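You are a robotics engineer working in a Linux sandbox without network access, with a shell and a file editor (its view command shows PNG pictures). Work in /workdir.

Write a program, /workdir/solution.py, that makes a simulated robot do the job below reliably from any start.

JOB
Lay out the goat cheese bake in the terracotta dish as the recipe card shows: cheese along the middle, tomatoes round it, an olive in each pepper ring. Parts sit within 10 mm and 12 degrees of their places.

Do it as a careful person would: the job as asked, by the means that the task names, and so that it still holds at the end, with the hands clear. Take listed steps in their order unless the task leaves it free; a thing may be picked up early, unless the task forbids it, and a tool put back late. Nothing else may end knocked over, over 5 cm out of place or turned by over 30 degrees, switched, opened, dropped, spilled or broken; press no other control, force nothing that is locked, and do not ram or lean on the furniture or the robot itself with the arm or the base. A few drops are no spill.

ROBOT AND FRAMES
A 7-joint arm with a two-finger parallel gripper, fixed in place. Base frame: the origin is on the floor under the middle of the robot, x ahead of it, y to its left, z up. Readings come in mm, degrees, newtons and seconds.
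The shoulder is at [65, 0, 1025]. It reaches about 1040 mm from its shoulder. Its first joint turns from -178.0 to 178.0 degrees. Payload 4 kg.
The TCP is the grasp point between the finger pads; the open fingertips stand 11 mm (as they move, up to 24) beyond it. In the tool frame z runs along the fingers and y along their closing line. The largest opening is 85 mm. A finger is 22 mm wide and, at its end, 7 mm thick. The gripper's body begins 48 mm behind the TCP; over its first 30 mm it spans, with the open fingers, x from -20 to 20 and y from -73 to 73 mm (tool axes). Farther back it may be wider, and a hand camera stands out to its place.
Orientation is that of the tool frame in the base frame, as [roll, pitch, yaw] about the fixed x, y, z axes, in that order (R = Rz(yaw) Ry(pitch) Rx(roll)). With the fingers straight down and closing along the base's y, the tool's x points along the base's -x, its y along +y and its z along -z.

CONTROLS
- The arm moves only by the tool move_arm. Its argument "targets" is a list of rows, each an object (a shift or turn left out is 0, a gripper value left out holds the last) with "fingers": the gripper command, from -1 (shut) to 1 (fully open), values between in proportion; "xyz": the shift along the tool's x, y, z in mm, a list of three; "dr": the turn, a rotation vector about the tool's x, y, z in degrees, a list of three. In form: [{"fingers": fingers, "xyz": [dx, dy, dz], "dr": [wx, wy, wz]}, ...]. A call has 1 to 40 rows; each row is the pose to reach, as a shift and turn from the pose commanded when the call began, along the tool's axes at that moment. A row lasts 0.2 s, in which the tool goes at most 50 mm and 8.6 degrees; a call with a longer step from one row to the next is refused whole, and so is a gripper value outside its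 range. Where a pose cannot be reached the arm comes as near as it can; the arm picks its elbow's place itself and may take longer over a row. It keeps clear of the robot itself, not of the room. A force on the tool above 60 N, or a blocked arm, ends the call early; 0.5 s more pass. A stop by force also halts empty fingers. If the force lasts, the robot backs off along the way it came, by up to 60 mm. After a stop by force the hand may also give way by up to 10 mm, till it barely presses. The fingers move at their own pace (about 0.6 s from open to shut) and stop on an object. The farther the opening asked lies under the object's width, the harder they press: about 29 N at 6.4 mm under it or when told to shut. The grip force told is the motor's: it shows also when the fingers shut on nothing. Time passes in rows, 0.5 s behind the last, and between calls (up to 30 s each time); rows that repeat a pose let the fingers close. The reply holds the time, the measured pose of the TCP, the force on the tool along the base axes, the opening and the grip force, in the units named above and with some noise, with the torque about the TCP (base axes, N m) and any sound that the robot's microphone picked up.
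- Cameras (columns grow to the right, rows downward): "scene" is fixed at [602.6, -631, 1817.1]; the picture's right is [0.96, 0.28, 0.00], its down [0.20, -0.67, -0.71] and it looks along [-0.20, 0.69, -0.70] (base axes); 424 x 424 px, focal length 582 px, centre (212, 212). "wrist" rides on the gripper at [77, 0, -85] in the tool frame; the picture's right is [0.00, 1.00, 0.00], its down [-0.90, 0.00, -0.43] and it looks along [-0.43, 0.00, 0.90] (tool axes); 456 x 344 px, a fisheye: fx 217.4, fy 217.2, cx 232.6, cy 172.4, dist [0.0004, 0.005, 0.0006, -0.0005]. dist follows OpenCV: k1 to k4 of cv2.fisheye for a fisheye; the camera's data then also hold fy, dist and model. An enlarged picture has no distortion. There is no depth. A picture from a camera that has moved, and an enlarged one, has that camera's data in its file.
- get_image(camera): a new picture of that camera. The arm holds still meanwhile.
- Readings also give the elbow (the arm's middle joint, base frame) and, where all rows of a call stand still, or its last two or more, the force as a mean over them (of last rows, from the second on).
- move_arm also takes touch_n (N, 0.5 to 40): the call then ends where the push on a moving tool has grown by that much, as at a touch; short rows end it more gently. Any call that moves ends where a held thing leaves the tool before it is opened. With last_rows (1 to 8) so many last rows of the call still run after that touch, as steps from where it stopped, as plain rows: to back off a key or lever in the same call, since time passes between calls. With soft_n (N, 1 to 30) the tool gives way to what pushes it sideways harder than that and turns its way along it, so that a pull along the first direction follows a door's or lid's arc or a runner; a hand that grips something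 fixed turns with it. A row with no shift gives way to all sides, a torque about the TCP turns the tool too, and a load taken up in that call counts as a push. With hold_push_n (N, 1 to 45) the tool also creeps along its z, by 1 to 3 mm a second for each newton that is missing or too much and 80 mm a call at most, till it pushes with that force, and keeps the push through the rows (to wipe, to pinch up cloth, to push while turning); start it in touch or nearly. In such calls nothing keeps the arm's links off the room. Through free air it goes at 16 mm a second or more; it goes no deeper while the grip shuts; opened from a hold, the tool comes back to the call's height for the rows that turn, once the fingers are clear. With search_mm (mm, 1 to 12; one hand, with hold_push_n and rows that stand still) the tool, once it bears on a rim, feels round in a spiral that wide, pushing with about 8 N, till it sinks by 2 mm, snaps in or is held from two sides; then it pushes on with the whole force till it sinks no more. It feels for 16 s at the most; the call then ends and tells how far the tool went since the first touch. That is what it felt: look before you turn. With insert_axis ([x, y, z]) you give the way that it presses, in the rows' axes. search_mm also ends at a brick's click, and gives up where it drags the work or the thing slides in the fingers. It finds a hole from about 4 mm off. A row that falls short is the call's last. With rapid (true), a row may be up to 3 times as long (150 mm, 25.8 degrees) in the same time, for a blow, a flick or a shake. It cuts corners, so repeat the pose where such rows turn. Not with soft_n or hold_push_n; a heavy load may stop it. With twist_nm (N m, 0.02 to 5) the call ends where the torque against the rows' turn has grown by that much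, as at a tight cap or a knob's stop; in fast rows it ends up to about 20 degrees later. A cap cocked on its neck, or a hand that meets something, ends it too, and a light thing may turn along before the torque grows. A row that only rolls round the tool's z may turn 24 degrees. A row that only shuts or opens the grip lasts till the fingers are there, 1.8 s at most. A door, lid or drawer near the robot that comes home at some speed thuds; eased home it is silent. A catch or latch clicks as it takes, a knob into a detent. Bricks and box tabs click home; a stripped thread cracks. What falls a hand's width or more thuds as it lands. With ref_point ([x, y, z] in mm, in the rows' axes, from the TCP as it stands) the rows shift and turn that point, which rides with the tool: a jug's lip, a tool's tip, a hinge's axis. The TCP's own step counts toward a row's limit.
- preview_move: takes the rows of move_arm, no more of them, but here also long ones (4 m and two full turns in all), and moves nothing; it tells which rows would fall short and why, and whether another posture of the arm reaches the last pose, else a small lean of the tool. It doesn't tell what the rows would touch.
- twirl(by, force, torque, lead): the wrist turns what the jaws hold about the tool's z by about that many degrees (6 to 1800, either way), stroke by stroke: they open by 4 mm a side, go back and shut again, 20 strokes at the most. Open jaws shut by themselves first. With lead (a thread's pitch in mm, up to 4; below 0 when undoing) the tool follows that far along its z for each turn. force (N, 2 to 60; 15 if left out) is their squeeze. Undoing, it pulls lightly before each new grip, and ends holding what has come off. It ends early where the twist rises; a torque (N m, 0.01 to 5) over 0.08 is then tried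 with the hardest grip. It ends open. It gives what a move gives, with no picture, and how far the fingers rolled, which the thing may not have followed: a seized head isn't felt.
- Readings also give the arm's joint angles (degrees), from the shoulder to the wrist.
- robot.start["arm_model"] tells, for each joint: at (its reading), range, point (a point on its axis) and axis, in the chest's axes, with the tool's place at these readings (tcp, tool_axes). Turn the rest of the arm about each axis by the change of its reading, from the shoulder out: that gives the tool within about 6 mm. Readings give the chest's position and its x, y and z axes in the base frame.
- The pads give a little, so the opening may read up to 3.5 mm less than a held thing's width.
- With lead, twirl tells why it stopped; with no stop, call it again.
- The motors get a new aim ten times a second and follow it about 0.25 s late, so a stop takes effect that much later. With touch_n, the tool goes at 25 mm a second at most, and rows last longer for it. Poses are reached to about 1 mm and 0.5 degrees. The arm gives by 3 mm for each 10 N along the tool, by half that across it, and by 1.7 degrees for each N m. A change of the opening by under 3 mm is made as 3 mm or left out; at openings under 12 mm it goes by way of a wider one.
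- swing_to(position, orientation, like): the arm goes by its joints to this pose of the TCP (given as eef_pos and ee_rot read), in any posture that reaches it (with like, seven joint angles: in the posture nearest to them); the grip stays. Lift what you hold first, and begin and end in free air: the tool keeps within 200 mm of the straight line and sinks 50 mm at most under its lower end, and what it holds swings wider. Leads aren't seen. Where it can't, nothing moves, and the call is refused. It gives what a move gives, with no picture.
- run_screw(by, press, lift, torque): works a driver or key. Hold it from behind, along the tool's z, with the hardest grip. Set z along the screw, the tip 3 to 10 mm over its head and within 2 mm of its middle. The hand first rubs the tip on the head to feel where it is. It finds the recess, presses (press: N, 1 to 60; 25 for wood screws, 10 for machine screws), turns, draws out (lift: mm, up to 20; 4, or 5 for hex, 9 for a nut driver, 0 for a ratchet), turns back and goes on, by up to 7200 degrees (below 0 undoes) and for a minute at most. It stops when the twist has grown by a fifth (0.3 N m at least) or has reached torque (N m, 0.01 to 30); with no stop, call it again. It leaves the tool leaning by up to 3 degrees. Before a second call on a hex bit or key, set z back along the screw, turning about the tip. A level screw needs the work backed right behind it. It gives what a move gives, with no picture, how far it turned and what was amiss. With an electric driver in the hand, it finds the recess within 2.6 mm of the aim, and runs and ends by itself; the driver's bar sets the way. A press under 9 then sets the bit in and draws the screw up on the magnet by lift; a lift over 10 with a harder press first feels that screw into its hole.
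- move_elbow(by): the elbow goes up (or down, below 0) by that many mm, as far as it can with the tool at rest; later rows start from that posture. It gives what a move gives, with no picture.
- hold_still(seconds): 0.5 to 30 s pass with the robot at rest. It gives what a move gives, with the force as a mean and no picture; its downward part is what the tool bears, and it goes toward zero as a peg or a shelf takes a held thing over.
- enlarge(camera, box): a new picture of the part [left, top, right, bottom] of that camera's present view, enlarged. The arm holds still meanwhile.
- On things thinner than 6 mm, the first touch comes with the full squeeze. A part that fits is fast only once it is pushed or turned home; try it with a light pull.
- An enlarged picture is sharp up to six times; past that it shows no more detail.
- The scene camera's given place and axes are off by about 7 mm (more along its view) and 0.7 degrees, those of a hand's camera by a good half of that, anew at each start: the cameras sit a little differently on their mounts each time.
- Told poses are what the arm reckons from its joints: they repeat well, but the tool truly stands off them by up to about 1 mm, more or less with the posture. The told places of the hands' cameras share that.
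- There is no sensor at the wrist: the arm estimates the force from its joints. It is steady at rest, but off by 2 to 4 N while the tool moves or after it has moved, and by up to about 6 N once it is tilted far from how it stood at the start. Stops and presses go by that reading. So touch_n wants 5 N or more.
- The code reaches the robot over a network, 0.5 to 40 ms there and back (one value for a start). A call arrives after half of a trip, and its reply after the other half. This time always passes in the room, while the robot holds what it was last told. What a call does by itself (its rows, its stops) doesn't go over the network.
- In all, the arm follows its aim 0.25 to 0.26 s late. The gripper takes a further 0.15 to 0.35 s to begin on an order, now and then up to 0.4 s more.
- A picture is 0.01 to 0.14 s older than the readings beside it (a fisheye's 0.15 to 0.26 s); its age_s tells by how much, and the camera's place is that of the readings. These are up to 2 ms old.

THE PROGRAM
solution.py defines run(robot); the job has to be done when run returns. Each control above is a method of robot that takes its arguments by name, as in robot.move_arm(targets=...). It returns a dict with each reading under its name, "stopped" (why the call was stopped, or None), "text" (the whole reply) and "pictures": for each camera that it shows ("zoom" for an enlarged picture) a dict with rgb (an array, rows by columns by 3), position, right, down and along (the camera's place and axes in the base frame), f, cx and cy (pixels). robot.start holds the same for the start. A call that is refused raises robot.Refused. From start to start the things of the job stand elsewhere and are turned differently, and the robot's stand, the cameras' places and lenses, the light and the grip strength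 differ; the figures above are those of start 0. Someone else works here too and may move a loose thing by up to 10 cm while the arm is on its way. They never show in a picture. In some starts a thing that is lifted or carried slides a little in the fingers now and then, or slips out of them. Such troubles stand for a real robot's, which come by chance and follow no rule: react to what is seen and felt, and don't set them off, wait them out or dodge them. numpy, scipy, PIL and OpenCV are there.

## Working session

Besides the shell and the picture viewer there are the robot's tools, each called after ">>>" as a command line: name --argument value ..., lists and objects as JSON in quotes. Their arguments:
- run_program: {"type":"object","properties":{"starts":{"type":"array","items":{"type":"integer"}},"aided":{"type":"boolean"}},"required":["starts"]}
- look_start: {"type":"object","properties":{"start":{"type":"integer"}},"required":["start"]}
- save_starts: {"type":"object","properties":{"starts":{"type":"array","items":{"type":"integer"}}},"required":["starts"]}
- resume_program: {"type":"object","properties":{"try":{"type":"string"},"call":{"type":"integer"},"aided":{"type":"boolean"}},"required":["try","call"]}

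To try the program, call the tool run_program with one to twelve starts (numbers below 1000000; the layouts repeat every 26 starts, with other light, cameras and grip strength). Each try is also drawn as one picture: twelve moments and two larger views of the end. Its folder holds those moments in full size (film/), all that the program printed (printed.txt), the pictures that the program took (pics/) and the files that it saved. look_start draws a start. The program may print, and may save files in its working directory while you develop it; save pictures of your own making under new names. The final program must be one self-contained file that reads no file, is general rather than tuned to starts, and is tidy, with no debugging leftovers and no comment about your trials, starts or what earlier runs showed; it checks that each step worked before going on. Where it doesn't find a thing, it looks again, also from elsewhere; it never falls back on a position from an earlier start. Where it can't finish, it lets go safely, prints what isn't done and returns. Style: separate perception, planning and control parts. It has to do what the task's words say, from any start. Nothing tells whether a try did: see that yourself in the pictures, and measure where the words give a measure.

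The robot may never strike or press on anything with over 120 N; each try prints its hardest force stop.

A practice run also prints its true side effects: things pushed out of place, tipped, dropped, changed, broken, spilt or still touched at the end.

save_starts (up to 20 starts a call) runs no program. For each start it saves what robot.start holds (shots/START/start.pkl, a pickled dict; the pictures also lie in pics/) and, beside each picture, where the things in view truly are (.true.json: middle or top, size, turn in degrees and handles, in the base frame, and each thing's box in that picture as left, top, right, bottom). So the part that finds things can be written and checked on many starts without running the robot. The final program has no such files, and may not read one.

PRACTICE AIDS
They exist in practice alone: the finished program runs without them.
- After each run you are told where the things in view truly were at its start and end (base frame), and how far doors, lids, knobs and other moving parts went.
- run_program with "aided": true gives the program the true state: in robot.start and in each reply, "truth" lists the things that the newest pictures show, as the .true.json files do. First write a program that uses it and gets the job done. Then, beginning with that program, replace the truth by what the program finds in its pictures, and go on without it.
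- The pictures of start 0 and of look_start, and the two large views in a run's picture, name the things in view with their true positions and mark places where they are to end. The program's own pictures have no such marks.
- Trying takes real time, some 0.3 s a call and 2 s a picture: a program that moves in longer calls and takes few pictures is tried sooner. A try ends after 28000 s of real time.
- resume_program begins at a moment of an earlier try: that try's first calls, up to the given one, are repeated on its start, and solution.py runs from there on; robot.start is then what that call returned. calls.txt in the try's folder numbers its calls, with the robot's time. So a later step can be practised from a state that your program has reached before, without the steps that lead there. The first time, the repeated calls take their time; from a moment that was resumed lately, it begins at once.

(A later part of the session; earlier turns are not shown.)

```bash
cd /workdir; cat src/c_fitting.py
```

```text
# ======================================================================================
# Perception: fitting outlines
# ======================================================================================

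DISH, BOARD, RINGED = "dish", "board", "olive in a ring"
ANGLES = np.linspace(0, 2 * np.pi, 48, endpoint=False)
SPOKES = np.column_stack([np.cos(ANGLES), np.sin(ANGLES), 0 * ANGLES])
LEVEL = 9.0

# What is greater inside a thing than outside, as weights of the tones; None for any change.
# In a ring an olive lies among dark shadows and mirrors the green all round its edge, so
# there it is told by its redness, which ends a little inside its outline.
INSIDE = {CHEESE: None, RING: None, TOMATO: (1, 0.3, -0.2), OLIVE: (-0.5, -0.5, -1),
          RINGED: (1, 0, 0), DISH: (1, 0, 0), BOARD: (-1, -1, 0.5)}
FAINT_EDGE = {CHEESE: 0.008, RING: 0.04, TOMATO: 0.04, OLIVE: 0.05,
              RINGED: 0.02, DISH: 0.02, BOARD: 0.03}
ANY_CHANGE = np.array([1.5, 1.5, 1.0], np.float32)


def skin(length, left, right, flatness, warp=(0, 0, 0)):
    """Points on the skin of an oblong part. `left` and `right` give how far it reaches to
    either side, at even steps round its outline from the front end to the back. `warp` is
    how it slopes lengthwise and crosswise, and how it twists."""
    steps, round_about = grid(np.linspace(0, np.pi, 61), ANGLES).T
    left, right = (CubicSpline(np.linspace(0, np.pi, len(side) + 2), [0, *side, 0])(steps)
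                   for side in (left, right))
    girth = (left + right) / 2
    x, y = length / 2 * np.cos(steps), (left - right) / 2 + girth * np.cos(round_about)
    return np.column_stack([x, y, flatness * girth * np.sin(round_about) + np.dot(warp, [x, y, x * y])])


SKINS = {TOMATO: skin(61.6, [6.4, 15.8, 18.1, 18.0, 16.7, 13.1, 7.5],
                      [8.2, 15.4, 19.3, 19.4, 17.3, 14.2, 9.9], 0.76, (-0.035, -0.05, -0.005)),
         OLIVE: skin(23, [4.5, 7.7, 8.8, 7.7, 4.5], [4.5, 7.7, 8.8, 7.7, 4.5], 0.98)}
SKINS[RINGED] = SKINS[OLIVE] * (1 - 2.4 / np.array(SIZE[OLIVE]))

# The edges of the round parts: radius, height, +1 for an outer edge or -1 for a hole, and
# between which slopes of the view onto the wall there (above 0 from outside) they show.
CIRCLES = {CHEESE: [(23.6, 8.5, 1, -9, 0), (22.4, 10, 1, 0, 9), (23.6, -8.5, 1, 0.1, 9)],
           RING: [(19.4, 5.0, 1, -9, 9), (15.1, 5.0, -1, -9, 9),
                  (20.3, -4.5, 1, 0.2, 9), (15.1, -5.0, -1, -9, -0.25)]}

# How far an outline may differ from the above: all round, then in waves along it.
BUMP_DOUBTS = {CHEESE: [0.2] + [0.7] * 6, RING: [0.2] + [0.7] * 6,
               TOMATO: [0.12], OLIVE: [0.1], RINGED: [0.2]}


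def looks(kind, centre):
    """What a part looks like where it lies, as a key to the tables above."""
    return RINGED if kind == OLIVE and centre[2] > CHEESE_TOP_Z else kind


def spread(loop, toward):
    """The points of a loop, spaced evenly as seen from this direction."""
    closed = np.r_[loop, loop[:1]]
    run = np.r_[0, np.linalg.norm(np.cross(np.diff(closed, axis=0), toward), axis=1).cumsum()]
    even = np.linspace(0, run[-1], len(loop), endpoint=False)
    return np.column_stack([np.interp(even, run, values) for values in closed.T])


def outline(kind, eye):
    """The edges of a part that show from `eye`: points and their anticlockwise tangents,
    all in the part's own frame."""
    if kind in SKINS:
        toward = unit(eye)
        side = unit(np.cross(toward, [0.6, 0.8, 0.01]))
        outward = SPOKES[:, :2] @ np.array([side, np.cross(toward, side)])
        seen = SKINS[kind] / (np.linalg.norm(eye) - SKINS[kind] @ toward)[:, None]
        points = spread(SKINS[kind][(seen @ outward.T).argmax(0)], toward)
        return points, unit(np.roll(points, -1, 0) - np.roll(points, 1, 0))
    points, tangents = [], []
    for radius, height, sense, low, high in CIRCLES[kind]:
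        slope = (SPOKES @ eye - radius) / abs(eye[2])
        spokes = SPOKES[(slope > low) & (slope <= high)]
        points.append(radius * spokes + height * UP)
        tangents.append(sense * np.cross(UP, spokes))
    return np.concatenate(points), np.concatenate(tangents)


def bumped(points, bumps):
    """The points of a part's outline, moved in or out by its own size and unevenness."""
    angle = np.arctan2(points[:, 1], points[:, 0])
    waves = [np.cos(0 * angle)] + [wave(k * angle) for k in (2, 3, 4) for wave in (np.cos, np.sin)]
    return points + unit(points * [1, 1, 0]) * (bumps @ waves[:len(bumps)])[:, None]


def outward_in(view, points, tangents):
    """The pixels of edge points, and the direction out of the thing at each."""
    pixels = view.project(points)
    along = unit(view.project(points + tangents) - pixels)
    return pixels, along[:, ::-1] * [-1, 1]


@dataclass(frozen=True, eq=False)
class Edges:
    """Where a view shows an edge near each of some expected points, and how clearly."""
    view: View
    pixels: np.ndarray
    outward: np.ndarray
    weights: np.ndarray
    shown: np.ndarray
    scale: float

    @staticmethod
    def near(view, kind, points, tangents, reach):
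        pixels, outward = outward_in(view, points, tangents)
        scale = view.pixels_per_mm(points.mean(0))
        steps = int(2 * reach * scale) + 7
        offsets = np.arange(-steps, steps + 1) / 2
        line = pixels[:, None] + outward[:, None] * offsets[:, None]
        along = outward[:, None, ::-1] * [1, -1]
        profile = np.mean([sample(view.tones, line + shift * along) for shift in range(-3, 4)], 0)
        drop = -2 * ndimage.gaussian_filter1d(profile, 2, axis=1, order=1)
        strength = (np.linalg.norm(drop * ANY_CHANGE, axis=-1) if INSIDE[kind] is None
                    else np.maximum(drop @ INSIDE[kind], 0))
        clarity = strength ** 2 / (strength ** 2 + FAINT_EDGE[kind] ** 2)
        peak = strength == ndimage.maximum_filter1d(strength, 7, axis=1)
        within = np.abs(offsets) <= reach * scale + 0.5
        merit = peak * within * clarity * strength ** 0.3 * np.exp(-(offsets / (reach * scale + 1)) ** 2)
        if kind == DISH:  # the gloss on the rim makes a second edge, a little farther in
            merit *= np.exp(offsets / scale / 3.5)
        rows, best = np.arange(len(points)), merit.argmax(1).clip(1, 2 * steps - 1)
        before, at, after = (strength[rows, best + k] for k in (-1, 0, 1))
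        nudge = np.clip((after - before) / (2 * at - before - after + 1e-9) / 4, -0.25, 0.25)
        shown = view.shows(points)
        return Edges(view, pixels + outward * (offsets[best] + nudge)[:, None], outward,
                     clarity[rows, best] * (merit.max(1) > 0) * shown, shown, scale)

    def misses(self, points, view=None):
        """How far these points lie outside the edges that were found, in mm."""
        pixels = (view or self.view).project(points)
        return ((pixels - self.pixels) * self.outward).sum(1) / self.scale


def settle(kind, views, shape, values, doubt, reaches, tolerance, aim=lambda view, values: view):
    """Change the values till the outline that they describe lies on the views' edges.

    shape(view, values) gives the outline as the view sees it now, as a function that
    returns its points and tangents for any values. `doubt` is how far each value may
    well be off. Returns the values and the share of the outline that lies on edges.
    """
    first = values = np.array(values, float)
    for reach in reaches:
        drawn = [shape(view, values) for view in views]
        found = [Edges.near(aim(view, values), kind, *draw(values), reach)
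                 for view, draw in zip(views, drawn)]
        weights = np.concatenate([edges.weights for edges in found])

        def misses(trial):
            return np.concatenate([edges.misses(draw(trial)[0], aim(view, trial))
                                   for view, draw, edges in zip(views, drawn, found)])

        for _ in range(3):
            now = misses(values)
            change = np.column_stack([misses(values + step) - now for step in np.diag(doubt) / 100]) * 100
            trust = weights / (1 + (now / max(tolerance, reach / 3)) ** 2) ** 2 / tolerance ** 2
            values = values - doubt * np.linalg.solve(
                change.T * trust @ change + np.eye(len(values)),
                change.T * trust @ now + (values - first) / doubt)
    shown = sum(edges.shown.sum() for edges in found)
    support = weights @ np.exp(-(misses(values) / (2 * tolerance)) ** 2)
    return values, support / max(shown, len(weights) / 2)


def edge_field(view, kind):
    """For each pixel the direction out of the thing, if an edge of it runs near by."""
    faint = FAINT_EDGE[kind]
    if INSIDE[kind] is None:
        square = (slopes(view.tones * ANY_CHANGE, 1.5) ** 2).sum(-1)
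        edges = square / (np.abs(square) + faint ** 2)
    else:
        drop = -slopes(view.tones @ np.float32(INSIDE[kind]), 1.0)
        edges = drop * np.abs(drop) / (np.abs(drop) ** 2 + faint ** 2)
    return cv2.merge([edges.real.astype(np.float32), edges.imag.astype(np.float32)])


def likely_frames(views, kind, centre, turns, shifts, count):
    """The best few of all these turns and shifts of a part, judged by the views' edges."""
    kind, scores = looks(kind, centre), np.zeros((len(turns), len(shifts)))
    for view in views:
        edges = cv2.GaussianBlur(edge_field(view, kind), (0, 0), view.pixels_per_mm(centre))
        moves = view.project(centre + shifts) - view.project(centre)
        for row, axes in zip(scores, turns):
            frame = Frame(centre, axes)
            points, tangents = outline(kind, frame.inner(view.eye.origin))
            pixels, outward = outward_in(view, frame.outer(points), tangents @ axes.T)
            wanted = (outward @ [1, 1j]) ** (2 if INSIDE[kind] is None else 1)
            wanted = np.column_stack([wanted.real, wanted.imag]) / len(points)
            row += sample(edges, pixels + moves[:, None]).reshape(len(shifts), -1) @ wanted.ravel()
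    return [Frame(centre + shifts[scores[k].argmax()], turns[k])
            for k in np.argsort(-scores.max(1))[:count]]


def refine_part(views, kind, frame, shift_doubt, turn_doubt):
    """Fit a part that is nearly in this frame. The doubts go along the frame's axes."""
    look = looks(kind, frame.origin)

    def posed(values):
        return frame @ Frame(values[:3], turn(values[3:6]))

    def shape(view, values):
        points, tangents = outline(look, posed(values).inner(view.eye.origin))

        def draw(trial):
            pose = posed(trial)
            return pose.outer(bumped(points, trial[6:])), tangents @ pose.axes.T
        return draw

    doubt = np.r_[shift_doubt, turn_doubt, BUMP_DOUBTS[look]]
    values, support = settle(look, views, shape, 0 * doubt, doubt, (2.5, 2.5, 2, 1.5, 1), 0.4)
    return Part(kind, posed(values), support)


def recheck_part(views, part):
    """Fit a part again that should still be as it was."""
    yaw_doubt = 0.01 if part.kind in ROUND else 5
    return refine_part(views, part.kind, part.frame, [3, 3, 0.5], [0.01, 0.01, yaw_doubt])


def rested(part, levels):
    """The part laid flat on the nearest of these levels, if it is close to lying so."""
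    if part.frame.tilt > LEVEL:
        return part
    height = min(np.array(levels) + SIZE[part.kind][2] / 2, key=lambda z: abs(z - part.centre[2]))
    if abs(height - part.centre[2]) > 8:
        height = max(part.centre[2], TABLE_Z + SIZE[part.kind][2] / 2)
    return replace(part, frame=Frame.level(*part.centre[:2], height, part.frame.yaw))


def measure_part(views, guess, levels, rises):
    """Fit a part near a guess to close views from different sides.

    `levels` are the surfaces that it may lie on; a round part may lean from one to another.
    `rises` are the heights above the guess that are tried.
    """
    kind, steps = guess.kind, np.arange(-14, 15, 2)
    shift_doubt = [5, 5, 5 if len(rises) > 1 else 0.5]

    def fits(turns, turn_doubt, rises):
        frames = likely_frames(views, kind, guess.centre, turns, grid(steps, steps, rises), 4)
        return [refine_part(views, kind, frame, shift_doubt, turn_doubt) for frame in frames]

    def merit(part):
        off_level = np.abs(np.array(levels) + SIZE[kind][2] / 2 - part.centre[2]).min()
        return part.score + 0.07 * (part.frame.tilt < LEVEL and off_level < 4.5)

    if kind not in ROUND:
        turns = [turn(UP * yaw) for yaw in range(0, SYMMETRY[kind], 15)]
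        found = fits(turns, [0.01, 0.01, 10], rises)
    else:
        found = [fits([np.eye(3)], [0.01] * 3, rises[k:k + 3])[0] for k in range(0, len(rises), 3)]
        if len(levels) > 1:
            turns = [turn(tilt * heading(side)) for tilt, step in ((12, 45), (22, 30), (33, 24))
                     for side in range(0, 360, step)]
            found += fits(turns, [10, 10, 0.01], rises)
    return rested(max(found, key=merit), levels)


def rim_shape(values):
    """The dish's outline for the values x, y and yaw."""
    dish = Frame.level(values[0], values[1], RIM_Z + 0.5, values[2])
    spokes = np.r_[SPOKES, SPOKES @ turn(UP * 180 / len(SPOKES))]
    radii = np.r_[DISH_RADII, 0]
    return dish.outer(spokes * radii), unit(np.cross(UP, spokes) * radii) @ dish.axes.T


def measure_dish(views, dish):
    """Fit the dish's rim. Returns its frame and how well the views bear it out."""
    values, support = settle(DISH, views, lambda *_: rim_shape, [*dish.origin[:2], dish.yaw],
                             np.array([10, 10, 5.0]), (8, 4, 2), 0.5)
    return Frame.level(values[0], values[1], TABLE_Z, values[2]), support


def dish_stands(view, dish):
    """Whether the part of the rim that this view shows is where the dish should be."""
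    seen, support = measure_dish([view], dish)
    rim, _ = rim_shape([*seen.origin[:2], seen.yaw])
    return support > 0.3 and np.abs(rim_distance(dish, rim[view.shows(rim)])).mean() < 4


def measure_mount(views, dish):
    """How the wrist camera sits off its told place, from views of the dish's rim."""
    def mount(values):
        return Frame(values[3:6], turn(values[6:]))

    values, support = settle(DISH, views, lambda *_: rim_shape, [*dish.origin[:2], dish.yaw] + [0] * 6,
                             np.array([20, 20, 5, 4, 4, 4, 0.5, 0.5, 0.5]), (12, 8, 5, 3, 2), 0.5,
                             lambda view, values: view.remounted(mount(values)))
    return mount(values), Frame.level(values[0], values[1], TABLE_Z, values[2]), support


def measure_board(views, board):
    """Fit the edges of the cutting board."""
    steps = np.linspace(-0.45, 0.45, 16)
    side = np.column_stack([0 * steps + 0.5, steps, 0 * steps])
    points = np.concatenate([side @ turn(UP * 90 * k).T for k in range(4)])
    tangents = np.repeat([heading(90 * k + 90) for k in range(4)], len(steps), 0)

    def draw(values):
        frame = Frame.level(values[0], values[1], BOARD_Z, values[2])
        return frame.outer(points * [*BOARD_SIZE, 0]), tangents @ frame.axes.T

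    values, _ = settle(BOARD, views, lambda *_: draw, [*board.origin[:2], board.yaw],
                       np.array([10, 10, 3.0]), (10, 6, 3), 1.0)
    return Frame.level(values[0], values[1], BOARD_Z, values[2])
```

```bash
cd /workdir; cat src/d_planning.py src/e_control.py
```

```text
# ======================================================================================
# Planning
# ======================================================================================

@dataclass(frozen=True)
class Place:
    """Where the recipe wants a part, in the dish's frame, and the place that it lies on."""
    kind: str
    x: float
    y: float
    yaw: float = 0.0
    on: "Place" = None

    @property
    def frame(self):
        floor = CHEESE_TOP_Z if self.on else SAUCE_Z
        return Frame.level(self.x, self.y, floor - TABLE_Z + SIZE[self.kind][2] / 2, self.yaw)

    @property
    def stack(self):
        """This place and those under it."""
        return [self] + (self.on.stack if self.on else [])

    def error(self, frame):
        """How far a part with this frame in the dish is off: in mm and in degrees."""
        twist = 0 if self.kind in ROUND else wrap(frame.yaw - self.yaw, 180)
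        return np.linalg.norm(frame.origin - self.frame.origin), max(abs(twist), frame.tilt)

    def __str__(self):
        return f"{self.kind} at ({self.x:.0f}, {self.y:.0f}) in the dish"


def recipe():
    """The card's steps in their order: cheese, tomatoes on either side, rings, olives."""
    cheeses = [Place(CHEESE, x, 0) for x in (-60, 0, 60)]
    tomatoes = [Place(TOMATO, x, side * y, side * yaw) for side in (1, -1)
                for x, y, yaw in ((-74, 51, 16.5), (74, 51, -16.5), (0, 61, 0))]
    rings = [Place(RING, cheese.x, 0, on=cheese) for cheese in cheeses]
    olives = [Place(OLIVE, ring.x, 0, on=ring) for ring in rings]
    return cheeses + tomatoes + rings + olives


class Trouble(Exception):
    """A step did not work out."""


WRIST_BACK = 309.5
LEAST_STRETCH, MOST_STRETCH, MOST_TWIST = 280.0, 722.0, 138.0
WIDE_OPEN = 85.0
APPROACH = 55.0
CARRY_Z = RIM_Z + 20
VIEW_DISTANCE = {CHEESE: 240.0, TOMATO: 240.0, RING: 240.0, OLIVE: 175.0}
FINGERS_DOWN = np.diag([1.0, -1.0, -1.0])


def pointing(yaw, lean):
    """Tool axes: fingers down at this yaw, then leaned by this rotation vector."""
    return turn(lean) @ turn(UP * yaw) @ FINGERS_DOWN


def yaw_and_lean(axes):
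    lean = tilt_to(-axes[:, 2])
    return bearing(turn(-lean) @ axes[:, 0]), lean


def wrist(tool):
    """The wrist as seen from the shoulder."""
    return tool.outer([0, 0, -WRIST_BACK]) - SHOULDER


def twist(tool):
    """About how far the last joint is turned for this pose."""
    return wrap(yaw_and_lean(tool.axes)[0] - bearing(wrist(tool)))


def reach_margin(tool):
    stretch = np.linalg.norm(wrist(tool))
    return min(stretch - LEAST_STRETCH, MOST_STRETCH - stretch)


def backed(tool, distance):
    return tool.shifted(-distance * tool.axes[:, 2])


@cache
def hand_points(opening):
    """Points on the fingers, the gripper's body and the camera, in the tool frame."""
    fingers = [(x, side * (opening / 2 + share * finger_thickness(behind)), fingertip(opening) - behind)
               for behind, x, side, share in grid([0, 2.5, 5, 7, 9, 14, 20, 27, 35, 50],
                                                  [-11, -5.5, 0, 5.5, 11], [-1, 1], [0, 1])]
    return np.r_[fingers, grid([-20, 20], np.linspace(-73, 73, 7), [-48, -78]),
                 grid([55, 110], [-30, 0, 30], [-65, -160]), 50 * SPOKES[::4] - 180 * UP]


@dataclass(frozen=True, eq=False)
class Surroundings:
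    """What the hand has to keep clear of. `loose` parts are known only roughly; `shunned`
    are tool poses in which a grip has failed."""
    card: Frame
    dish: Frame = None
    board: Frame = None
    placed: tuple = ()
    loose: tuple = ()
    shunned: tuple = ()

    def card_room(self, tool):
        return card_distance(self.card, tool.outer(hand_points(WIDE_OPEN))).min()

    def room(self, points):
        """The least distance of these points from anything. Heights are known well, so
        room above a flat top counts fourfold."""
        def above(level):
            return 4 * (points[:, 2] - level)

        rim = rim_distance(self.dish, points)
        wall = np.interp(points[:, 2], [SAUCE_Z, RIM_Z], [-10, -5]) - rim
        gaps = [above(TABLE_Z), card_distance(self.card, points) - 12,
                np.maximum.reduce([rim, points[:, 2] - RIM_Z, np.minimum(wall, above(SAUCE_Z))])]
        if self.board:
            gaps.append(np.maximum(board_distance(self.board, points) - 1, above(BOARD_Z)))
        for part in self.placed + self.loose:
            local, half = part.frame.inner(points), np.array(SIZE[part.kind]) / 2
            if part in self.loose:
                half = np.array([half[0], half[0], half[2] + 4])
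            if part.kind in ROUND:
                gap = np.maximum(np.hypot(*local.T[:2]) - half[0], 4 * (local[:, 2] - half[2]))
            else:
                gap = np.linalg.norm(local, axis=1) * (1 - 1 / np.linalg.norm(local / half, 2.3, axis=1))
            gaps.append(np.maximum(gap, -2) if part in self.loose else gap)
        return np.min(gaps)

    def failures(self, tool):
        """How often a grip much like this one has failed."""
        return sum(np.linalg.norm(tool.origin - other.origin) < 4
                   and abs(tool.axes[:, 1] @ other.axes[:, 1]) > 0.95 for other in self.shunned)


@dataclass(frozen=True, eq=False)
class Grip:
    """A way to hold a part: the tool's frame in the part's frame, and the width held."""
    tool: Frame
    width: float
    cost: float


@dataclass(frozen=True, eq=False)
class Transfer:
    """A plan for one part: where and how wide the hand takes it and where it lets go."""
    part: Part = None
    grip: Grip = None
    pick: Frame = None
    put: Frame = None
    opening: float = 0.0
    cost: float = np.inf

    @property
    def result(self):
        return Part(self.part.kind, self.put @ self.grip.tool.inverse())

    @property
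    def is_nudge(self):
        move = self.pick.inverse() @ self.put
        return np.linalg.norm(move.origin) < 14 and np.linalg.norm(turn_vector(move.axes)) < 35


# The choices for a grip, each with its cost: the closing line's angle to the part's long
# axis, the fingertips' height above its underside, and its place across the pads.
HOLDS = {CHEESE: ({90: 0}, {5: 0, 9: 1, 13: 3}, {0: 0}),
         RING: ({90: 0}, {2: 0, 4: 1.5, 6: 4}, {0: 0}),
         TOMATO: ({90: 0, 270: 0}, {7: 0.5, 9: 0, 11: 2}, {0: 0}),
         OLIVE: ({90: 0}, {5.5: 0}, {0: 0, -5: 1.5, 5: 1.5})}
# Grips that free an olive from a tight spot, but may turn it.
SKEW_ANGLES = {angle: abs(angle - 90) / 15 for angle in range(0, 180, 15)}
RELEASE_GAP = 2.0
LEAST_ROOM = -4.0
DETOUR_COST = 6.0


@cache
def grips(kind, skew):
    """The ways to hold a part, the cheapest first."""
    length, breadth, height = SIZE[kind]
    angles, heights, sides = HOLDS[kind]
    angles = SKEW_ANGLES if skew and kind == OLIVE else angles
    rolls = [0] if kind in ROUND else [0, -10, 10, -20, 20]
    found = []
    for angle, tips, aside, roll, pitch in product(angles, heights, sides, rolls, range(-32, 33, 8)):
        axes = turn(UP * (angle + 90)) @ FINGERS_DOWN @ turn([roll, 0, 0]) @ turn([0, pitch, 0])
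        beyond_middle = (height / 2 - tips - 11 * abs(axes[2, 0])) / abs(axes[2, 2])
        if beyond_middle < (3.5 if kind == TOMATO else -2.5):
            continue
        width = np.linalg.norm(heading(angle) * [length, breadth, 0])
        if kind not in ROUND:
            width *= np.sqrt(1 - (min(0, beyond_middle) / (height / 2)) ** 2)
        cost = angles[angle] + heights[tips] + sides[aside]
        cost += abs(roll) / 2 + abs(pitch) / 8 + max(0, 2 - beyond_middle)
        found.append(Grip(Frame(axes @ [aside, 0, beyond_middle - fingertip(width)], axes), width, cost))
    return sorted(found, key=lambda grip: grip.cost)


def best_pose(kind, frame, grip, gap, around):
    """The cost and the best tool pose for this grip on a part in this frame, with the
    fingers opening by a gap."""
    hand = np.r_[hand_points(grip.width), hand_points(grip.width + gap)]
    best = np.inf, None
    for yaw in range(0, 360, SYMMETRY[kind]):
        tool = frame @ Frame.level(0, 0, 0, yaw) @ grip.tool
        raised = tool.shifted(UP * (CARRY_Z - TABLE_Z))
        margin = min(reach_margin(pose) for pose in (tool, raised, backed(tool, APPROACH)))
        if margin < 0 or abs(twist(tool)) > MOST_TWIST:
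            continue
        cost = (twist(tool) / 110) ** 2 + tool.tilt / 20 + max(0, 20 - margin) / 20
        cost += 8 * around.failures(tool)
        if cost < best[0]:
            room = around.room(tool.outer(hand))
            cost += max(0, 6 - room) ** 2 / 3 if room > LEAST_ROOM else np.inf
            best = min(best, (cost, tool), key=itemgetter(0))
    return best


def plan_transfer(part, goals, around, skew=False):
    """The best way to take a part to one of the goals: pairs of a frame and a cost.
    The plan's cost is infinite if there is no way."""
    plan = Transfer()
    for grip in grips(part.kind, skew):
        for gap, extra in ((16, 0), (8, 1.5)):
            if grip.cost + extra >= plan.cost:
                break
            pick_cost, pick = best_pose(part.kind, part.frame, grip, gap, around)
            for goal, goal_cost in goals:
                cost = grip.cost + extra + pick_cost + goal_cost
                if cost < plan.cost:
                    put_cost, put = best_pose(part.kind, goal, grip, RELEASE_GAP, around)
                    if cost + put_cost < plan.cost:
                        plan = Transfer(part, grip, pick, put, grip.width + gap, cost + put_cost)
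    return plan


def resting_frames(kind, spots):
    """The frames in which a part may be laid on these spots."""
    yaws = [0] if kind in ROUND else range(0, SYMMETRY[kind], 45)
    return [Frame.level(*spot + UP * SIZE[kind][2] / 2, yaw) for spot in spots for yaw in yaws]


def plan_parking(part, spots, around):
    """The best way to lay a part on one of these free spots."""
    stops = [(stop, 0) for stop in resting_frames(part.kind, spots)]
    return plan_transfer(part, stops, around, skew=True)


def plan_detour(part, spots, goals, around):
    """The best way to lay a part on one of these free spots, so turned that it can be
    taken anew from there to a goal. The plan's cost covers both legs."""
    stops = [(stop, DETOUR_COST + plan_transfer(Part(part.kind, stop), goals, around).cost)
             for stop in resting_frames(part.kind, spots)]
    return plan_transfer(part, sorted(stops, key=itemgetter(1)), around, skew=True)


def plan_view(seat, eye, target, around, turned=0, leaned=0, baseline=0):
    """Tool poses that put the camera, which sits at `seat` on the tool, at `eye` and a
    baseline to the side of it, with the target in view. The tool is twisted and leaned
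    outward about as asked; a place out of reach is drawn in."""
    outward = heading(bearing(eye - SHOULDER))
    inward = outward * np.sign(450 - spacing(eye, SHOULDER))
    options = grid(np.arange(0, 400, 20), np.arange(-120, 121, 20), np.arange(-18, 25, 6), [1, -1])
    costs = np.abs(options[:, :3] - [0, turned, leaned]) @ [1 / 2, 1 / 15, 1 / 4]
    for pull, yaw, lean, side in options[np.argsort(costs, kind="stable")]:
        axes = pointing(bearing(outward) + yaw, np.cross(outward, UP) * lean)
        first = Frame(eye + pull * inward - axes @ seat.origin, axes)
        poses = first, first.shifted(side * baseline * axes[:, 1])
        sights = [unit((tool @ seat).inner(target)) for tool in poses]
        if (all(reach_margin(tool) > 0 and abs(twist(tool)) < MOST_TWIST for tool in poses)
                and all(-0.5 < sight[1] < 0.1 and sight[2] > 0.8 for sight in sights)
                and all(tool.outer(hand_points(WIDE_OPEN))[:, 2].min() > CARRY_Z for tool in poses)
                and all(around.card_room(tool) > 30 for tool in poses)):
            return poses
    raise Trouble("no place to look from")


def straight_path(start, goal, step):
    """Poses on the straight line from start to goal, a step apart at most."""
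    move = start.inverse() @ goal
    rotation = turn_vector(move.axes)
    count = int(max(np.linalg.norm(move.origin) / step, np.linalg.norm(rotation) / 6)) + 1
    return [start @ Frame(share * move.origin, turn(share * rotation))
            for share in np.arange(1, count + 1) / count]


def plan_path(start, start_twist, goal, around, step):
    """Poses from start to goal, a step apart at most. The way bends where a straight one
    would leave the arm's reach or come near the card."""
    (yaw, lean), (goal_yaw, goal_lean) = yaw_and_lean(start.axes), yaw_and_lean(goal.axes)
    swing = (bearing(wrist(goal)) + twist(goal)) - (bearing(wrist(start)) + start_twist)
    swing += wrap(goal_yaw - yaw - swing)
    distance = np.linalg.norm(goal.origin - start.origin)
    count = int(1.3 * max(distance / step, (abs(swing) + np.linalg.norm(goal_lean - lean)) / 7.5)) + 1
    shares = np.arange(1, count + 1) / count
    shares -= 0.2 * np.sin(2 * np.pi * shares) / (2 * np.pi)

    def path(bend):
        for share in shares:
            point = start.origin + share * (goal.origin - start.origin)
            pull = np.clip(450 - spacing(point, SHOULDER), -distance / 4, distance / 4)
            point = point + heading(bearing(point - SHOULDER)) * pull * bend * np.sin(np.pi * share)
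            yield Frame(point, pointing(yaw + share * swing, lean + share * (goal_lean - lean)))

    def shortfall(poses):
        return max(max(0, -5 - reach_margin(pose), 25 - around.card_room(pose)) for pose in poses)

    return min((list(path(bend)) for bend in (0, 0.25, 0.5, 0.75, 1)), key=shortfall)


# ======================================================================================
# Control
# ======================================================================================

class Arm:
    """Moves the arm and the fingers, and checks that they did as asked."""
    HOLDING_FORCE = 1.0
    SQUEEZE = {CHEESE: 3.0, RING: 4.6, TOMATO: 5.4, OLIVE: 4.2}  # closing past the width, mm

    def __init__(self, robot):
        self.robot, self.reading = robot, robot.start
        self.aimed_opening = WIDE_OPEN

    @property
    def pose(self):
        return Frame(np.array(self.reading["eef_pos"], float),
                     Rotation.from_euler("xyz", self.reading["ee_rot"], degrees=True).as_matrix())

    @property
    def opening(self):
        return self.reading["opening"]

    @property
    def holding(self):
        return self.reading["gripper_force"] > self.HOLDING_FORCE

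    @property
    def jolted(self):
        """Whether the last move ended early only because the held part gave a little."""
        return self.holding and "left the tool" in (self.reading["stopped"] or "")

    def follow(self, poses, **guard):
        """Pass through the poses. Returns why the arm stopped early, or None."""
        aimed = self.pose
        poses = list(poses)
        while poses:
            batch, poses = poses[:20], poses[20:]
            steps = [aimed.inverse() @ pose for pose in batch + batch[-1:] * (0 if poses else 2)]
            self.reading = self.robot.move_arm(targets=[
                {"xyz": step.origin.tolist(), "dr": turn_vector(step.axes).tolist(),
                 "fingers": self.aimed_opening / 42.5 - 1} for step in steps], **guard)
            if self.reading["stopped"]:
                return self.reading["stopped"]
            aimed = batch[-1]
        return None

    def slide(self, goal, step=30.0, **guard):
        """Go straight to a pose near by. Returns why the arm stopped early, or None."""
        for _ in range(4):
            stop = self.follow(straight_path(self.pose, goal, step), **guard)
            if not self.jolted:
                break
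        return stop

    def rise(self, height):
        if self.pose.origin[2] < height - 2:
            self.slide(self.pose.shifted(UP * (height - self.pose.origin[2])))

    def head_for(self, goal, around, step):
        last_joint = self.reading["joint angles"][6]
        now = last_joint + wrap(twist(self.pose) - last_joint)
        stop = self.follow(plan_path(self.pose, now, goal, around, step))
        if stop and not self.jolted:
            raise Trouble(f"stopped on the way: {stop}")

    def travel(self, goal, around, step=40.0):
        """Go to a pose through free air, never lower than the lower end."""
        for _ in range(5):
            self.head_for(goal, around, step)
            self.turn_shoulder_back(around)
            self.raise_elbow()
            miss = self.pose.inverse() @ goal
            if np.linalg.norm(miss.origin) < 5 and np.linalg.norm(turn_vector(miss.axes)) < 2:
                return
        raise Trouble("the arm did not get there")

    def turn_shoulder_back(self, around):
        """When the elbow passes over the shoulder, the first joint may spin half round and
        would then soon meet its end. Swing it back, high above everything."""
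        side = bearing(wrist(self.pose))
        elbow_ahead = (np.array(self.reading["elbow"]) - SHOULDER) @ heading(side)
        if elbow_ahead < 80 or self.reading["joint angles"][1] > 0:
            return
        self.rise(CARRY_Z + 100)
        self.head_for(Frame(SHOULDER + 430 * heading(side) + 75 * UP, pointing(side, 0 * UP)), around, 30)
        if self.pose.origin[2] > SHOULDER[2] + 50:
            with suppress(self.robot.Refused):
                self.reading = self.robot.swing_to(
                    position=self.reading["eef_pos"], orientation=self.reading["ee_rot"],
                    like=[float(side), 20, 0, 90, 0, 75, 0])

    def raise_elbow(self):
        """Bring the elbow back up if it has swung aside, where the arm is less exact."""
        line = unit(wrist(self.pose))
        elbow = np.array(self.reading["elbow"]) - SHOULDER
        elbow -= line * (elbow @ line)
        highest = np.linalg.norm(elbow) * np.hypot(*line[:2])
        if elbow[2] < 0.94 * highest:
            self.reading = self.robot.move_elbow(by=float(highest - elbow[2]))

    def feel_to(self, goal, step):
        """Go straight to a pose, stopping at a touch. Returns how far short it ended."""
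        self.slide(goal, step, touch_n=7)
        return np.linalg.norm(goal.origin - self.pose.origin)

    def open_to(self, opening):
        """Set the fingers and wait till they have come to rest."""
        self.aimed_opening = float(np.clip(opening, 0, WIDE_OPEN))
        self.follow([self.pose])
        self.reading = self.robot.hold_still(seconds=0.5)

    def grip(self, kind, width):
        """Close in one stroke on a part of about this width, firmly but not so as to bruise
        it. Returns whether the fingers stopped on it."""
        self.open_to(width - self.SQUEEZE[kind])
        return self.holding and self.opening < width + 3

    def release(self):
        """Open just enough to free what is held, and draw the fingers back from it."""
        for _ in range(3):
            self.open_to(self.opening + RELEASE_GAP + 3.5)
            if not self.holding:
                break
        self.slide(backed(self.pose, 40), 15)


class Camera:
    """Takes pictures with the wrist camera."""

    def __init__(self, arm):
        self.arm = arm
        self.plain = View.of(arm.robot.start["pictures"]["wrist"])
        self.seat = arm.pose.inverse() @ self.plain.eye
        self.mount = Frame.level(0, 0, 0, 0)

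    def view(self, reply, name):
        return View.of(reply["pictures"][name], self.arm.pose, self.arm.opening).remounted(self.mount)

    def look(self):
        return self.view(self.arm.robot.get_image(camera="wrist"), "wrist")

    def zoom(self, target, radius):
        """An enlarged picture of what lies within a radius of the target."""
        now = replace(self.plain, eye=self.arm.pose @ self.seat)
        size = np.array(now.tones.shape[1::-1])
        angle = np.arctan(radius / np.linalg.norm(target - now.eye.origin))
        half = min(size.min() // 2 - 1, int(now.picture["f"] * angle))
        middle = np.clip(now.project(target), half, size - half).astype(int)
        box = np.r_[middle - half, middle + half].tolist()
        return self.view(self.arm.robot.enlarge(camera="wrist", box=box), "zoom")
```

```bash
cd /workdir; cat src/f_job.py
```

```text
# ======================================================================================
# The job
# ======================================================================================

class Cook:
    """Finds the things, then fills the recipe's places one by one, checking each."""
    FAINT_FIT, SURE_FIT = 0.35, 0.45
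    GOOD, FAIR, TOLERABLE = (6.5, 7.5), (8.0, 9.0), (10.0, 12.0)  # mm and degrees off a place
    TRIES = 20
    AWKWARD = 16.0

    def __init__(self, robot):
        self.robot, self.arm = robot, Arm(robot)
        self.camera = Camera(self.arm)
        self.card = self.dish = self.board = self.wood = None
        self.loose = {kind: [] for kind in SIZE}  # parts still to take, as roughly seen
        self.placed = {}  # for each filled place, its part in the dish's frame
        self.vacated = []  # parts as they lay flat before they were taken
        self.shunned = []  # tool poses in which a grip failed
        self.setbacks = []  # points where loose parts gave trouble
        self.surveys = 0
        self.places = recipe()
        self.tries = dict.fromkeys(self.places, 0)

    def lying_at(self, place):
        return replace(self.placed[place], frame=self.dish @ self.placed[place].frame)

    def note(self, place, part):
        self.placed[place] = replace(part, frame=self.dish.inverse() @ part.frame)

    def around(self, loose=(), without=()):
        """The surroundings, leaving out the parts at some places."""
        placed = tuple(self.lying_at(place) for place in self.placed if place not in without)
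        return Surroundings(self.card, self.dish, self.board, placed, tuple(loose), tuple(self.shunned))

    def pile(self, place):
        """The filled ones of this place and those on it, in the order to empty them in."""
        pile = [other for other in self.places if other in self.placed and place in other.stack]
        return sorted(pile, key=lambda other: other.kind == CHEESE)

    def in_dish(self, point):
        return rim_distance(self.dish, point) < 0

    def go(self, pose, opening=WIDE_OPEN):
        """Take the empty hand to a pose."""
        self.arm.rise(min(pose.origin[2], CARRY_Z + 50))
        self.arm.aimed_opening = opening
        self.arm.travel(pose, self.around())

    def go_to_view(self, eye, target, **how):
        """Take the camera to a viewpoint. Returns the pose for a second view beside it."""
        first, second = plan_view(self.camera.seat, eye, target, self.around(), **how)
        self.go(first)
        return second

    def overview(self, spot):
        spot = spot * [1, 1, 0] + TABLE_Z * UP
        self.go_to_view(spot + 450 * UP, spot, leaned=20)
        return self.camera.look()

    def find(self, views, kind, centre, reach):
        """Parts of a kind that are not yet in their places."""
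        taken = [part.centre for part in self.around().placed if part.kind == kind]
        return [part for part in find_parts(views, kind, centre, reach, self.card, self.wood)
                if all(spacing(part.centre, other) > 0.6 * SIZE[kind][1] + 8 for other in taken)]

    def remember(self, part, score):
        """Put a part on the list of loose ones; the highest score is taken first."""
        self.forget(part)
        self.loose[part.kind].append(replace(part, score=score))

    def forget(self, part):
        self.loose[part.kind] = [other for other in self.loose[part.kind]
                                 if spacing(other.centre, part.centre) > SIZE[part.kind][1] * 0.8]

    # ---- getting the bearings ----

    def prepare(self):
        picture = self.robot.start["pictures"]["scene"]
        for _ in range(3):
            self.card = self.card or find_card(View.of(picture))
            picture = picture if self.card else self.robot.get_image(camera="scene")["pictures"]["scene"]
        if self.card is None:
            raise Trouble("the recipe card was not found")
        self.arm.rise(1075)
        self.search_dish()
        self.calibrate()
        self.survey()

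    def search_dish(self):
        for back, across in ((-250, 0), (-280, 150), (-280, -150), (-380, 0), (-250, 350), (-250, -350)):
            spot = self.card.outer([back, across, 0])
            view = self.overview(spot)
            self.wood = wood_tone(view, self.card) if self.wood is None else self.wood
            dish = find_dish(view, spot, self.card, self.wood)
            if dish:
                return self.set_dish(dish)
        raise Trouble("the dish was not found")

    def set_dish(self, dish):
        """Of the dish's two ends, +x stays the same one: at first the right or far one."""
        wanted = self.dish.yaw if self.dish else self.card.yaw - 55
        self.dish = Frame.level(*dish.origin, wanted + wrap(dish.yaw - wanted, 180))

    def calibrate(self):
        """Look at the dish's rim from all round, to learn how the camera truly sits."""
        for _ in range(3):
            middle, views = self.dish.origin + (RIM_Z - TABLE_Z) * UP, []
            for turned, height, ahead, aside in ((-100, 300, 40, 70), (-40, 380, 60, -80), (0, 240, 10, 0),
                                                 (40, 380, 60, 80), (100, 300, 40, -70)):
                offset = turn(UP * (bearing(middle - SHOULDER) + turned)) @ [ahead, aside, height]
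                self.go_to_view(middle + offset, middle, turned=turned)
                views.append(self.camera.zoom(middle, 200))
            mount, dish, support = measure_mount(views, self.dish)
            if support > self.SURE_FIT:
                self.camera.mount = self.camera.mount @ mount
                return self.set_dish(dish)
            self.search_dish()
        raise Trouble("the dish's rim could not be measured")

    def survey(self):
        """Look over the table for the board and the parts, each time from other places."""
        middle = self.card.inner(self.dish.origin)[1]
        back, shift = ((-250, 0), (-380, 100), (-130, -100))[self.surveys % 3]
        self.surveys += 1
        views = [self.overview(self.card.outer([back, middle + across + shift, 0]))
                 for across in (330, 0, -220, -440)]
        board = find_board(views, self.dish.origin, self.card, self.wood)
        self.board = measure_board(views, board) if board else self.board
        self.loose = {kind: self.find(views, kind, self.dish.origin, 760) for kind in SIZE}

    # ---- looking closely ----

    def levels(self, part):
        """The heights of the surfaces that a part may rest on where it is."""
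        if self.in_dish(part.centre):
            return [SAUCE_Z, CHEESE_TOP_Z]
        floor = TRAY_Z if part.kind == TOMATO else TABLE_Z
        if self.board is None:
            return [floor, BOARD_Z]
        edge = board_distance(self.board, part.centre)
        if edge < -6:
            return [BOARD_Z]
        return [floor, BOARD_Z] if edge < SIZE[part.kind][0] / 2 + 8 else [floor]

    def measure(self, views, guess, place=None):
        """Fit a part. One that is near its place lies level there."""
        if place:
            home = Part(place.kind, self.dish @ place.frame)
            level = replace(guess, frame=Frame.level(*guess.centre[:2], home.centre[2], 0))
            part = measure_part(views, level, [home.foot], [0])
            if part.score > self.SURE_FIT and spacing(part.centre, home.centre) < 10:
                return part
        low, high = (SAUCE_Z, RIM_Z) if self.in_dish(guess.centre) else (TABLE_Z, BOARD_Z + 6)
        rises = np.arange(low - 3, high + 4, 3) + SIZE[guess.kind][2] / 2 - guess.centre[2]
        return measure_part(views, guess, self.levels(guess), rises)

    def spot(self, view, guess):
        """Find a loose part again in a new view; it may have been moved."""
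        near = self.find([view], guess.kind, guess.centre, 150)
        if not near:
            raise Trouble(f"no {guess.kind} lies where one was seen")
        return likeliest(near, guess.centre)

    def inspect(self, guess, attempt, place=None):
        """Measure the part at a place or the loose one near a guess, at each attempt from
        other sides. Returns it and its loose neighbours."""
        distance, radius = VIEW_DISTANCE[guess.kind], SIZE[guess.kind][0] / 2 + 25
        for _ in range(3):
            aside = self.go_to_view(guess.centre + distance * UP, guess.centre,
                                    turned=(0, 70, -70)[attempt % 3], baseline=0.42 * distance)
            wide = self.camera.look()
            before, guess = guess, guess if place else self.spot(wide, guess)
            if spacing(guess.centre, before.centre) < 15:
                break
        views = [self.camera.zoom(guess.centre, radius)]
        self.go(aside)
        views.append(self.camera.zoom(guess.centre, radius))
        part = self.measure(views, guess, place)
        if part.score < self.SURE_FIT:
            raise Trouble(f"the {guess.kind} could not be made out")
        neighbours = [other for kind in SIZE for other in self.find([wide], kind, part.centre, 130)
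                      if other.score > SURE_LIKENESS[kind] and apart(part, other)]
        return part, neighbours

    def setbacks_with(self, part):
        return sum(spacing(point, part.centre) < 25 for point in self.setbacks)

    def credible(self, part):
        return part.score > SURE_LIKENESS[part.kind] and self.setbacks_with(part) < 4

    def is_stray(self, part):
        return self.credible(part) and self.in_dish(part.centre)

    def locate(self, kind):
        """Measure a loose part of this kind: a stray in the dish if there is one, else the
        likeliest, sparing those that gave trouble."""
        if not any(map(self.credible, self.loose[kind])):
            self.survey()
        if not self.loose[kind]:
            raise Trouble(f"no {kind} was found")
        guess = max(self.loose[kind], key=lambda part: (
            self.is_stray(part), self.credible(part), part.score - self.setbacks_with(part) / 2))
        self.forget(guess)
        try:
            # From the side, something tall may look like a part: see it from high above first.
            doubtful = guess.score < SURE_LIKENESS[kind] + 0.08
            seen = self.spot(self.overview(guess.centre), guess) if doubtful else guess
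            part, neighbours = self.inspect(seen, self.setbacks_with(guess))
        except Trouble:
            self.setbacks.append(guess.centre)
            raise
        self.forget(part)
        return part, neighbours

    def verify(self, place):
        """Measure the part at a place from near by. If it is not there, it counts as loose."""
        known = self.lying_at(place)
        for attempt in range(2):
            with suppress(Trouble):
                part, neighbours = self.inspect(known, attempt, place)
                self.note(place, part)
                return part, neighbours
        del self.placed[place]
        self.remember(known, 2)
        raise Trouble(f"the {place} is not there")

    def view_dish(self):
        """Measure the dish again, wherever it now stands. Returns two views of its inside."""
        for _ in range(3):
            middle = self.dish.origin + 30 * UP
            aside = self.go_to_view(middle + 270 * UP, middle, leaned=6, baseline=100)
            dish, support = measure_dish([self.camera.zoom(middle, 200)], self.dish)
            shift = spacing(dish.origin, self.dish.origin)
            if support > self.SURE_FIT and shift < 10:
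                if shift > 1.5 or abs(wrap(dish.yaw - self.dish.yaw)) > 1:
                    self.set_dish(dish)
                first = self.camera.zoom(middle, 120)
                self.go(aside)
                return [first, self.camera.zoom(middle, 120)]
            self.search_dish()
        raise Trouble("the dish could not be made out")

    def follow_up(self, views, place):
        """The part at a place as these views of the whole dish show it. The score 0 means
        that they do not show it well, which calls for a closer look."""
        known = self.lying_at(place)
        part = recheck_part(views, known)
        seen = part.score > self.FAINT_FIT
        unmoved = seen and spacing(part.centre, known.centre) < 2.5
        if place.kind == OLIVE:  # too small to be measured from here
            return known if unmoved else replace(known, score=0)
        if place.kind == CHEESE and len(self.pile(place)) > 1:
            return rested(part, [SAUCE_Z]) if seen else known  # its ring hides most of it
        if unmoved and 0 < 0.8 * known.score < part.score:
            return rested(part, self.levels(part))
        part = self.measure(views, known, place)
        return part if part.score > self.FAINT_FIT else replace(known, score=0)

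    def check_dish(self):
        """Check every part that was put in the dish, and look for strays."""
        views = self.view_dish()
        for place in self.placed:
            self.note(place, self.follow_up(views, place))
        for kind in SIZE:
            for part in self.find(views, kind, self.dish.origin, 180):
                if part.score > SURE_LIKENESS[kind] and self.in_dish(part.centre):
                    self.remember(part, 1.5)

    # ---- moving a part ----

    def goals(self, place):
        """The frames in which a part fills this place, each with a cost."""
        frame = self.dish @ place.frame
        if place.kind == OLIVE:  # the fingers do not fit into the ring, so it is let go just above
            frame = frame.shifted((self.lying_at(place.on).centre - frame.origin) * [1, 1, 0])
            return [(frame.shifted(UP * drop), drop / 2) for drop in (0, 3, 5.7, 8, 11)]
        if place.kind == TOMATO:  # a little farther out, a finger has room beside the cheese
            outward = frame.axes[:, 1] * np.sign(place.y)
            return [(frame.shifted(outward * shift) @ Frame.level(0, 0, 0, yaw), shift / 3 + yaw / 6)
                    for yaw in (0, 180) for shift in (0, 1.5, 3)]
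        return [(frame, 0)]

    def free_spots(self, part):
        """A few points near a part where another of its sort lay flat before."""
        loose = [other for parts in self.loose.values() for other in parts]
        spots = [other.underside for other in self.vacated if (other.kind == TOMATO) == (part.kind == TOMATO)]
        spots = [spot for spot in spots if rim_distance(self.dish, spot) > 40
                 and all(spacing(spot, other.centre) > 60 for other in loose)
                 and (self.board is None or abs(board_distance(self.board, spot)) > 25)]
        if part.kind == TOMATO and not self.in_dish(part.centre):
            spots.append(part.underside)
        return sorted(spots, key=lambda spot: spacing(spot, part.centre))[:4]

    def pick(self, plan):
        arm, part = self.arm, plan.part
        hover = backed(plan.pick, APPROACH)
        self.go(hover.shifted(UP * max(0, CARRY_Z + 25 - hover.origin[2])), plan.opening)
        arm.slide(hover)
        again = recheck_part([self.camera.zoom(part.centre, SIZE[part.kind][0] / 2 + 22)], part)
        if again.score < 0.3 or spacing(again.centre, part.centre) > 3.5:
            raise Trouble(f"the {part.kind} has moved")
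        if arm.feel_to(plan.pick, 5) > 2.5 or not arm.grip(part.kind, plan.grip.width):
            self.shunned.append(plan.pick)
            raise Trouble(f"the fingers did not get hold of the {part.kind}")

    def carry(self, plan, goal):
        """Lift the held part and bring it above a pose."""
        arm = self.arm

        def above(pose):
            foot = Part(plan.part.kind, pose @ plan.grip.tool.inverse()).foot
            return pose.shifted(UP * max(8, CARRY_Z - foot))

        start = arm.pose
        if arm.slide(start.shifted(UP * 8), 4) or arm.slide(above(start), 20) or not arm.holding:
            raise Trouble(f"the {plan.part.kind} slipped out")
        arm.travel(above(goal), self.around(), step=30)
        if not arm.holding:
            raise Trouble(f"the {plan.part.kind} slipped out")

    def set_down(self, plan, goal):
        if self.arm.feel_to(goal.shifted(UP * 0.3), 4) > 14 and self.arm.holding:
            raise Trouble(f"something is in the way of the {plan.part.kind}")
        self.arm.release()

    def transfer(self, plan):
        self.pick(plan)
        if plan.is_nudge:
            self.arm.slide(self.arm.pose.shifted(UP * 1.5))
            self.arm.feel_to(plan.put.shifted(UP * 1.5), 2)
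        else:
            self.carry(plan, plan.put)
            if self.in_dish(plan.put.origin) and not dish_stands(self.camera.look(), self.dish):
                raise Trouble("the dish has moved")
        self.set_down(plan, plan.put)

    def recover(self, plan):
        """After a setback: lay a part that is still held back where it was and free the
        hand. Returns the part as it should now lie, roughly."""
        arm, part = self.arm, plan.part
        if arm.holding and spacing(arm.pose.origin, plan.pick.origin) > 5:
            with suppress(Trouble):
                self.carry(plan, plan.pick)
        if arm.holding:
            arm.feel_to(arm.pose.shifted(UP * (plan.pick.origin[2] - arm.pose.origin[2])), 4)
        under_hand = arm.pose.outer(plan.grip.tool.inverse().origin)
        arm.release()
        if spacing(under_hand, part.centre) < 40:
            return part
        return replace(part, frame=Frame.level(*under_hand[:2], part.centre[2], 0))

    def lose(self, part, place):
        """Note where a part was left that did not get where it should."""
        home = place and (self.dish @ place.frame).origin
        if place and spacing(part.centre, home) < 22:
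            self.note(place, Part(part.kind, Frame.level(*part.centre[:2], home[2], part.frame.yaw)))
        else:
            self.remember(part, 1.5)
            self.setbacks.append(part.centre)

    def carry_out(self, plan, place):
        """Move a part to or from a place, or a stray out of the dish if the place is None."""
        self.placed.pop(place, None)
        try:
            self.transfer(plan)
        except Trouble:
            self.lose(self.recover(plan), place)
            raise
        if not self.in_dish(plan.result.centre):
            return self.remember(plan.result, 2)
        self.note(place, plan.result)
        if plan.part.frame.tilt < LEVEL and not self.in_dish(plan.part.centre):
            self.vacated.append(plan.part)

    def park(self, part, neighbours, place=None):
        """Lay a part from the dish back on the table."""
        plan = plan_parking(part, self.free_spots(part), self.around(neighbours, [place]))
        if plan.cost == np.inf:
            self.lose(part, place)
            raise Trouble(f"no room to take the {part.kind} out")
        self.carry_out(plan, place)

    def clear(self, place):
        """Empty a place and those on it, to be filled again in their order."""
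        for other in self.pile(place):
            self.park(*self.verify(other), other)

    def obstacle(self, part, neighbours, own):
        """The place that is easiest to clear so that the fingers can get at a part, or None."""
        distances = {place: np.linalg.norm(self.lying_at(place).centre - part.centre)
                     for place in self.placed if place != own}
        near = [place for place, distance in distances.items() if distance < 70]
        for place in sorted(near, key=lambda place: distances[place] + 30 * len(self.pile(place))):
            around = self.around(neighbours, [own, *self.pile(place)])
            if plan_parking(part, self.free_spots(part), around).cost < np.inf:
                return place
        return None

    def bring(self, part, neighbours, place):
        """Take a part to its place; where that is awkward, to a better spot for a new grip."""
        goals, around = self.goals(place), self.around(neighbours, [place])
        plan = plan_transfer(part, goals, around)
        if plan.cost > self.AWKWARD:
            detour = plan_detour(part, self.free_spots(part), goals, around)
            plan = detour if detour.cost < plan.cost else plan
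        if plan.cost < np.inf:
            return self.carry_out(plan, place)
        if place not in self.placed:
            self.lose(part, place)
        obstacle = self.obstacle(part, neighbours, place)
        if obstacle is None:
            raise Trouble(f"no room or reach to move the {part.kind}")
        self.clear(obstacle)

    def fill(self, place):
        """Take the next step towards having a part lie well in this place."""
        if place in self.placed:
            part, neighbours = self.verify(place)
            if self.settled(place):
                return
        strays = [kind for kind in SIZE if kind != place.kind and any(map(self.is_stray, self.loose[kind]))]
        if any(other != place for other in self.pile(place)):
            self.clear(place)
        elif place in self.placed:
            self.bring(part, neighbours, place)
        elif strays:
            self.park(*self.locate(strays[0]))
        else:
            self.bring(*self.locate(place.kind), place)
        self.check_dish()

    # ---- the whole job ----

    def within(self, place, limits):
        part = self.placed.get(place)
        return bool(part and part.score > 0 and np.all(np.less(place.error(part.frame), limits)))

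    def settled(self, place):
        """A part is set right readily while it is the newest, later only if need be."""
        later = self.places[self.places.index(place) + 1:]
        newest = not any(other in self.placed for other in later)
        return self.within(place, self.GOOD if newest and self.tries[place] < 4 else self.FAIR)

    def next_place(self):
        for place in self.places:
            ready = place.on is None or place.on in self.placed
            if ready and not self.settled(place) and self.tries[place] < self.TRIES:
                return place
        return None

    def work(self):
        self.prepare()
        while place := self.next_place():
            self.tries[place] += 1
            try:
                self.fill(place)
            except Trouble as trouble:
                print(f"Trying again: {trouble}.")
                if place not in self.placed and self.tries[place] % 2 == 0:
                    self.survey()
                self.check_dish()

    def withdraw(self):
        """Leave the hand empty and well above the table."""
        if self.arm.holding:
            self.arm.feel_to(self.arm.pose.shifted(UP * (BOARD_Z - self.arm.pose.origin[2])), 4)
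            self.arm.release()
        self.arm.rise(CARRY_Z + 100)

    def undone(self):
        return [place for place in self.places if not self.within(place, self.TOLERABLE)]


def run(robot):
    cook = Cook(robot)
    try:
        cook.work()
    except (Trouble, robot.Refused) as trouble:
        print(f"Stopped: {trouble}.")
    cook.withdraw()
    undone = cook.undone()
    print("Not done: " + "; ".join(map(str, undone)) if undone else "The bake is laid out.")
```

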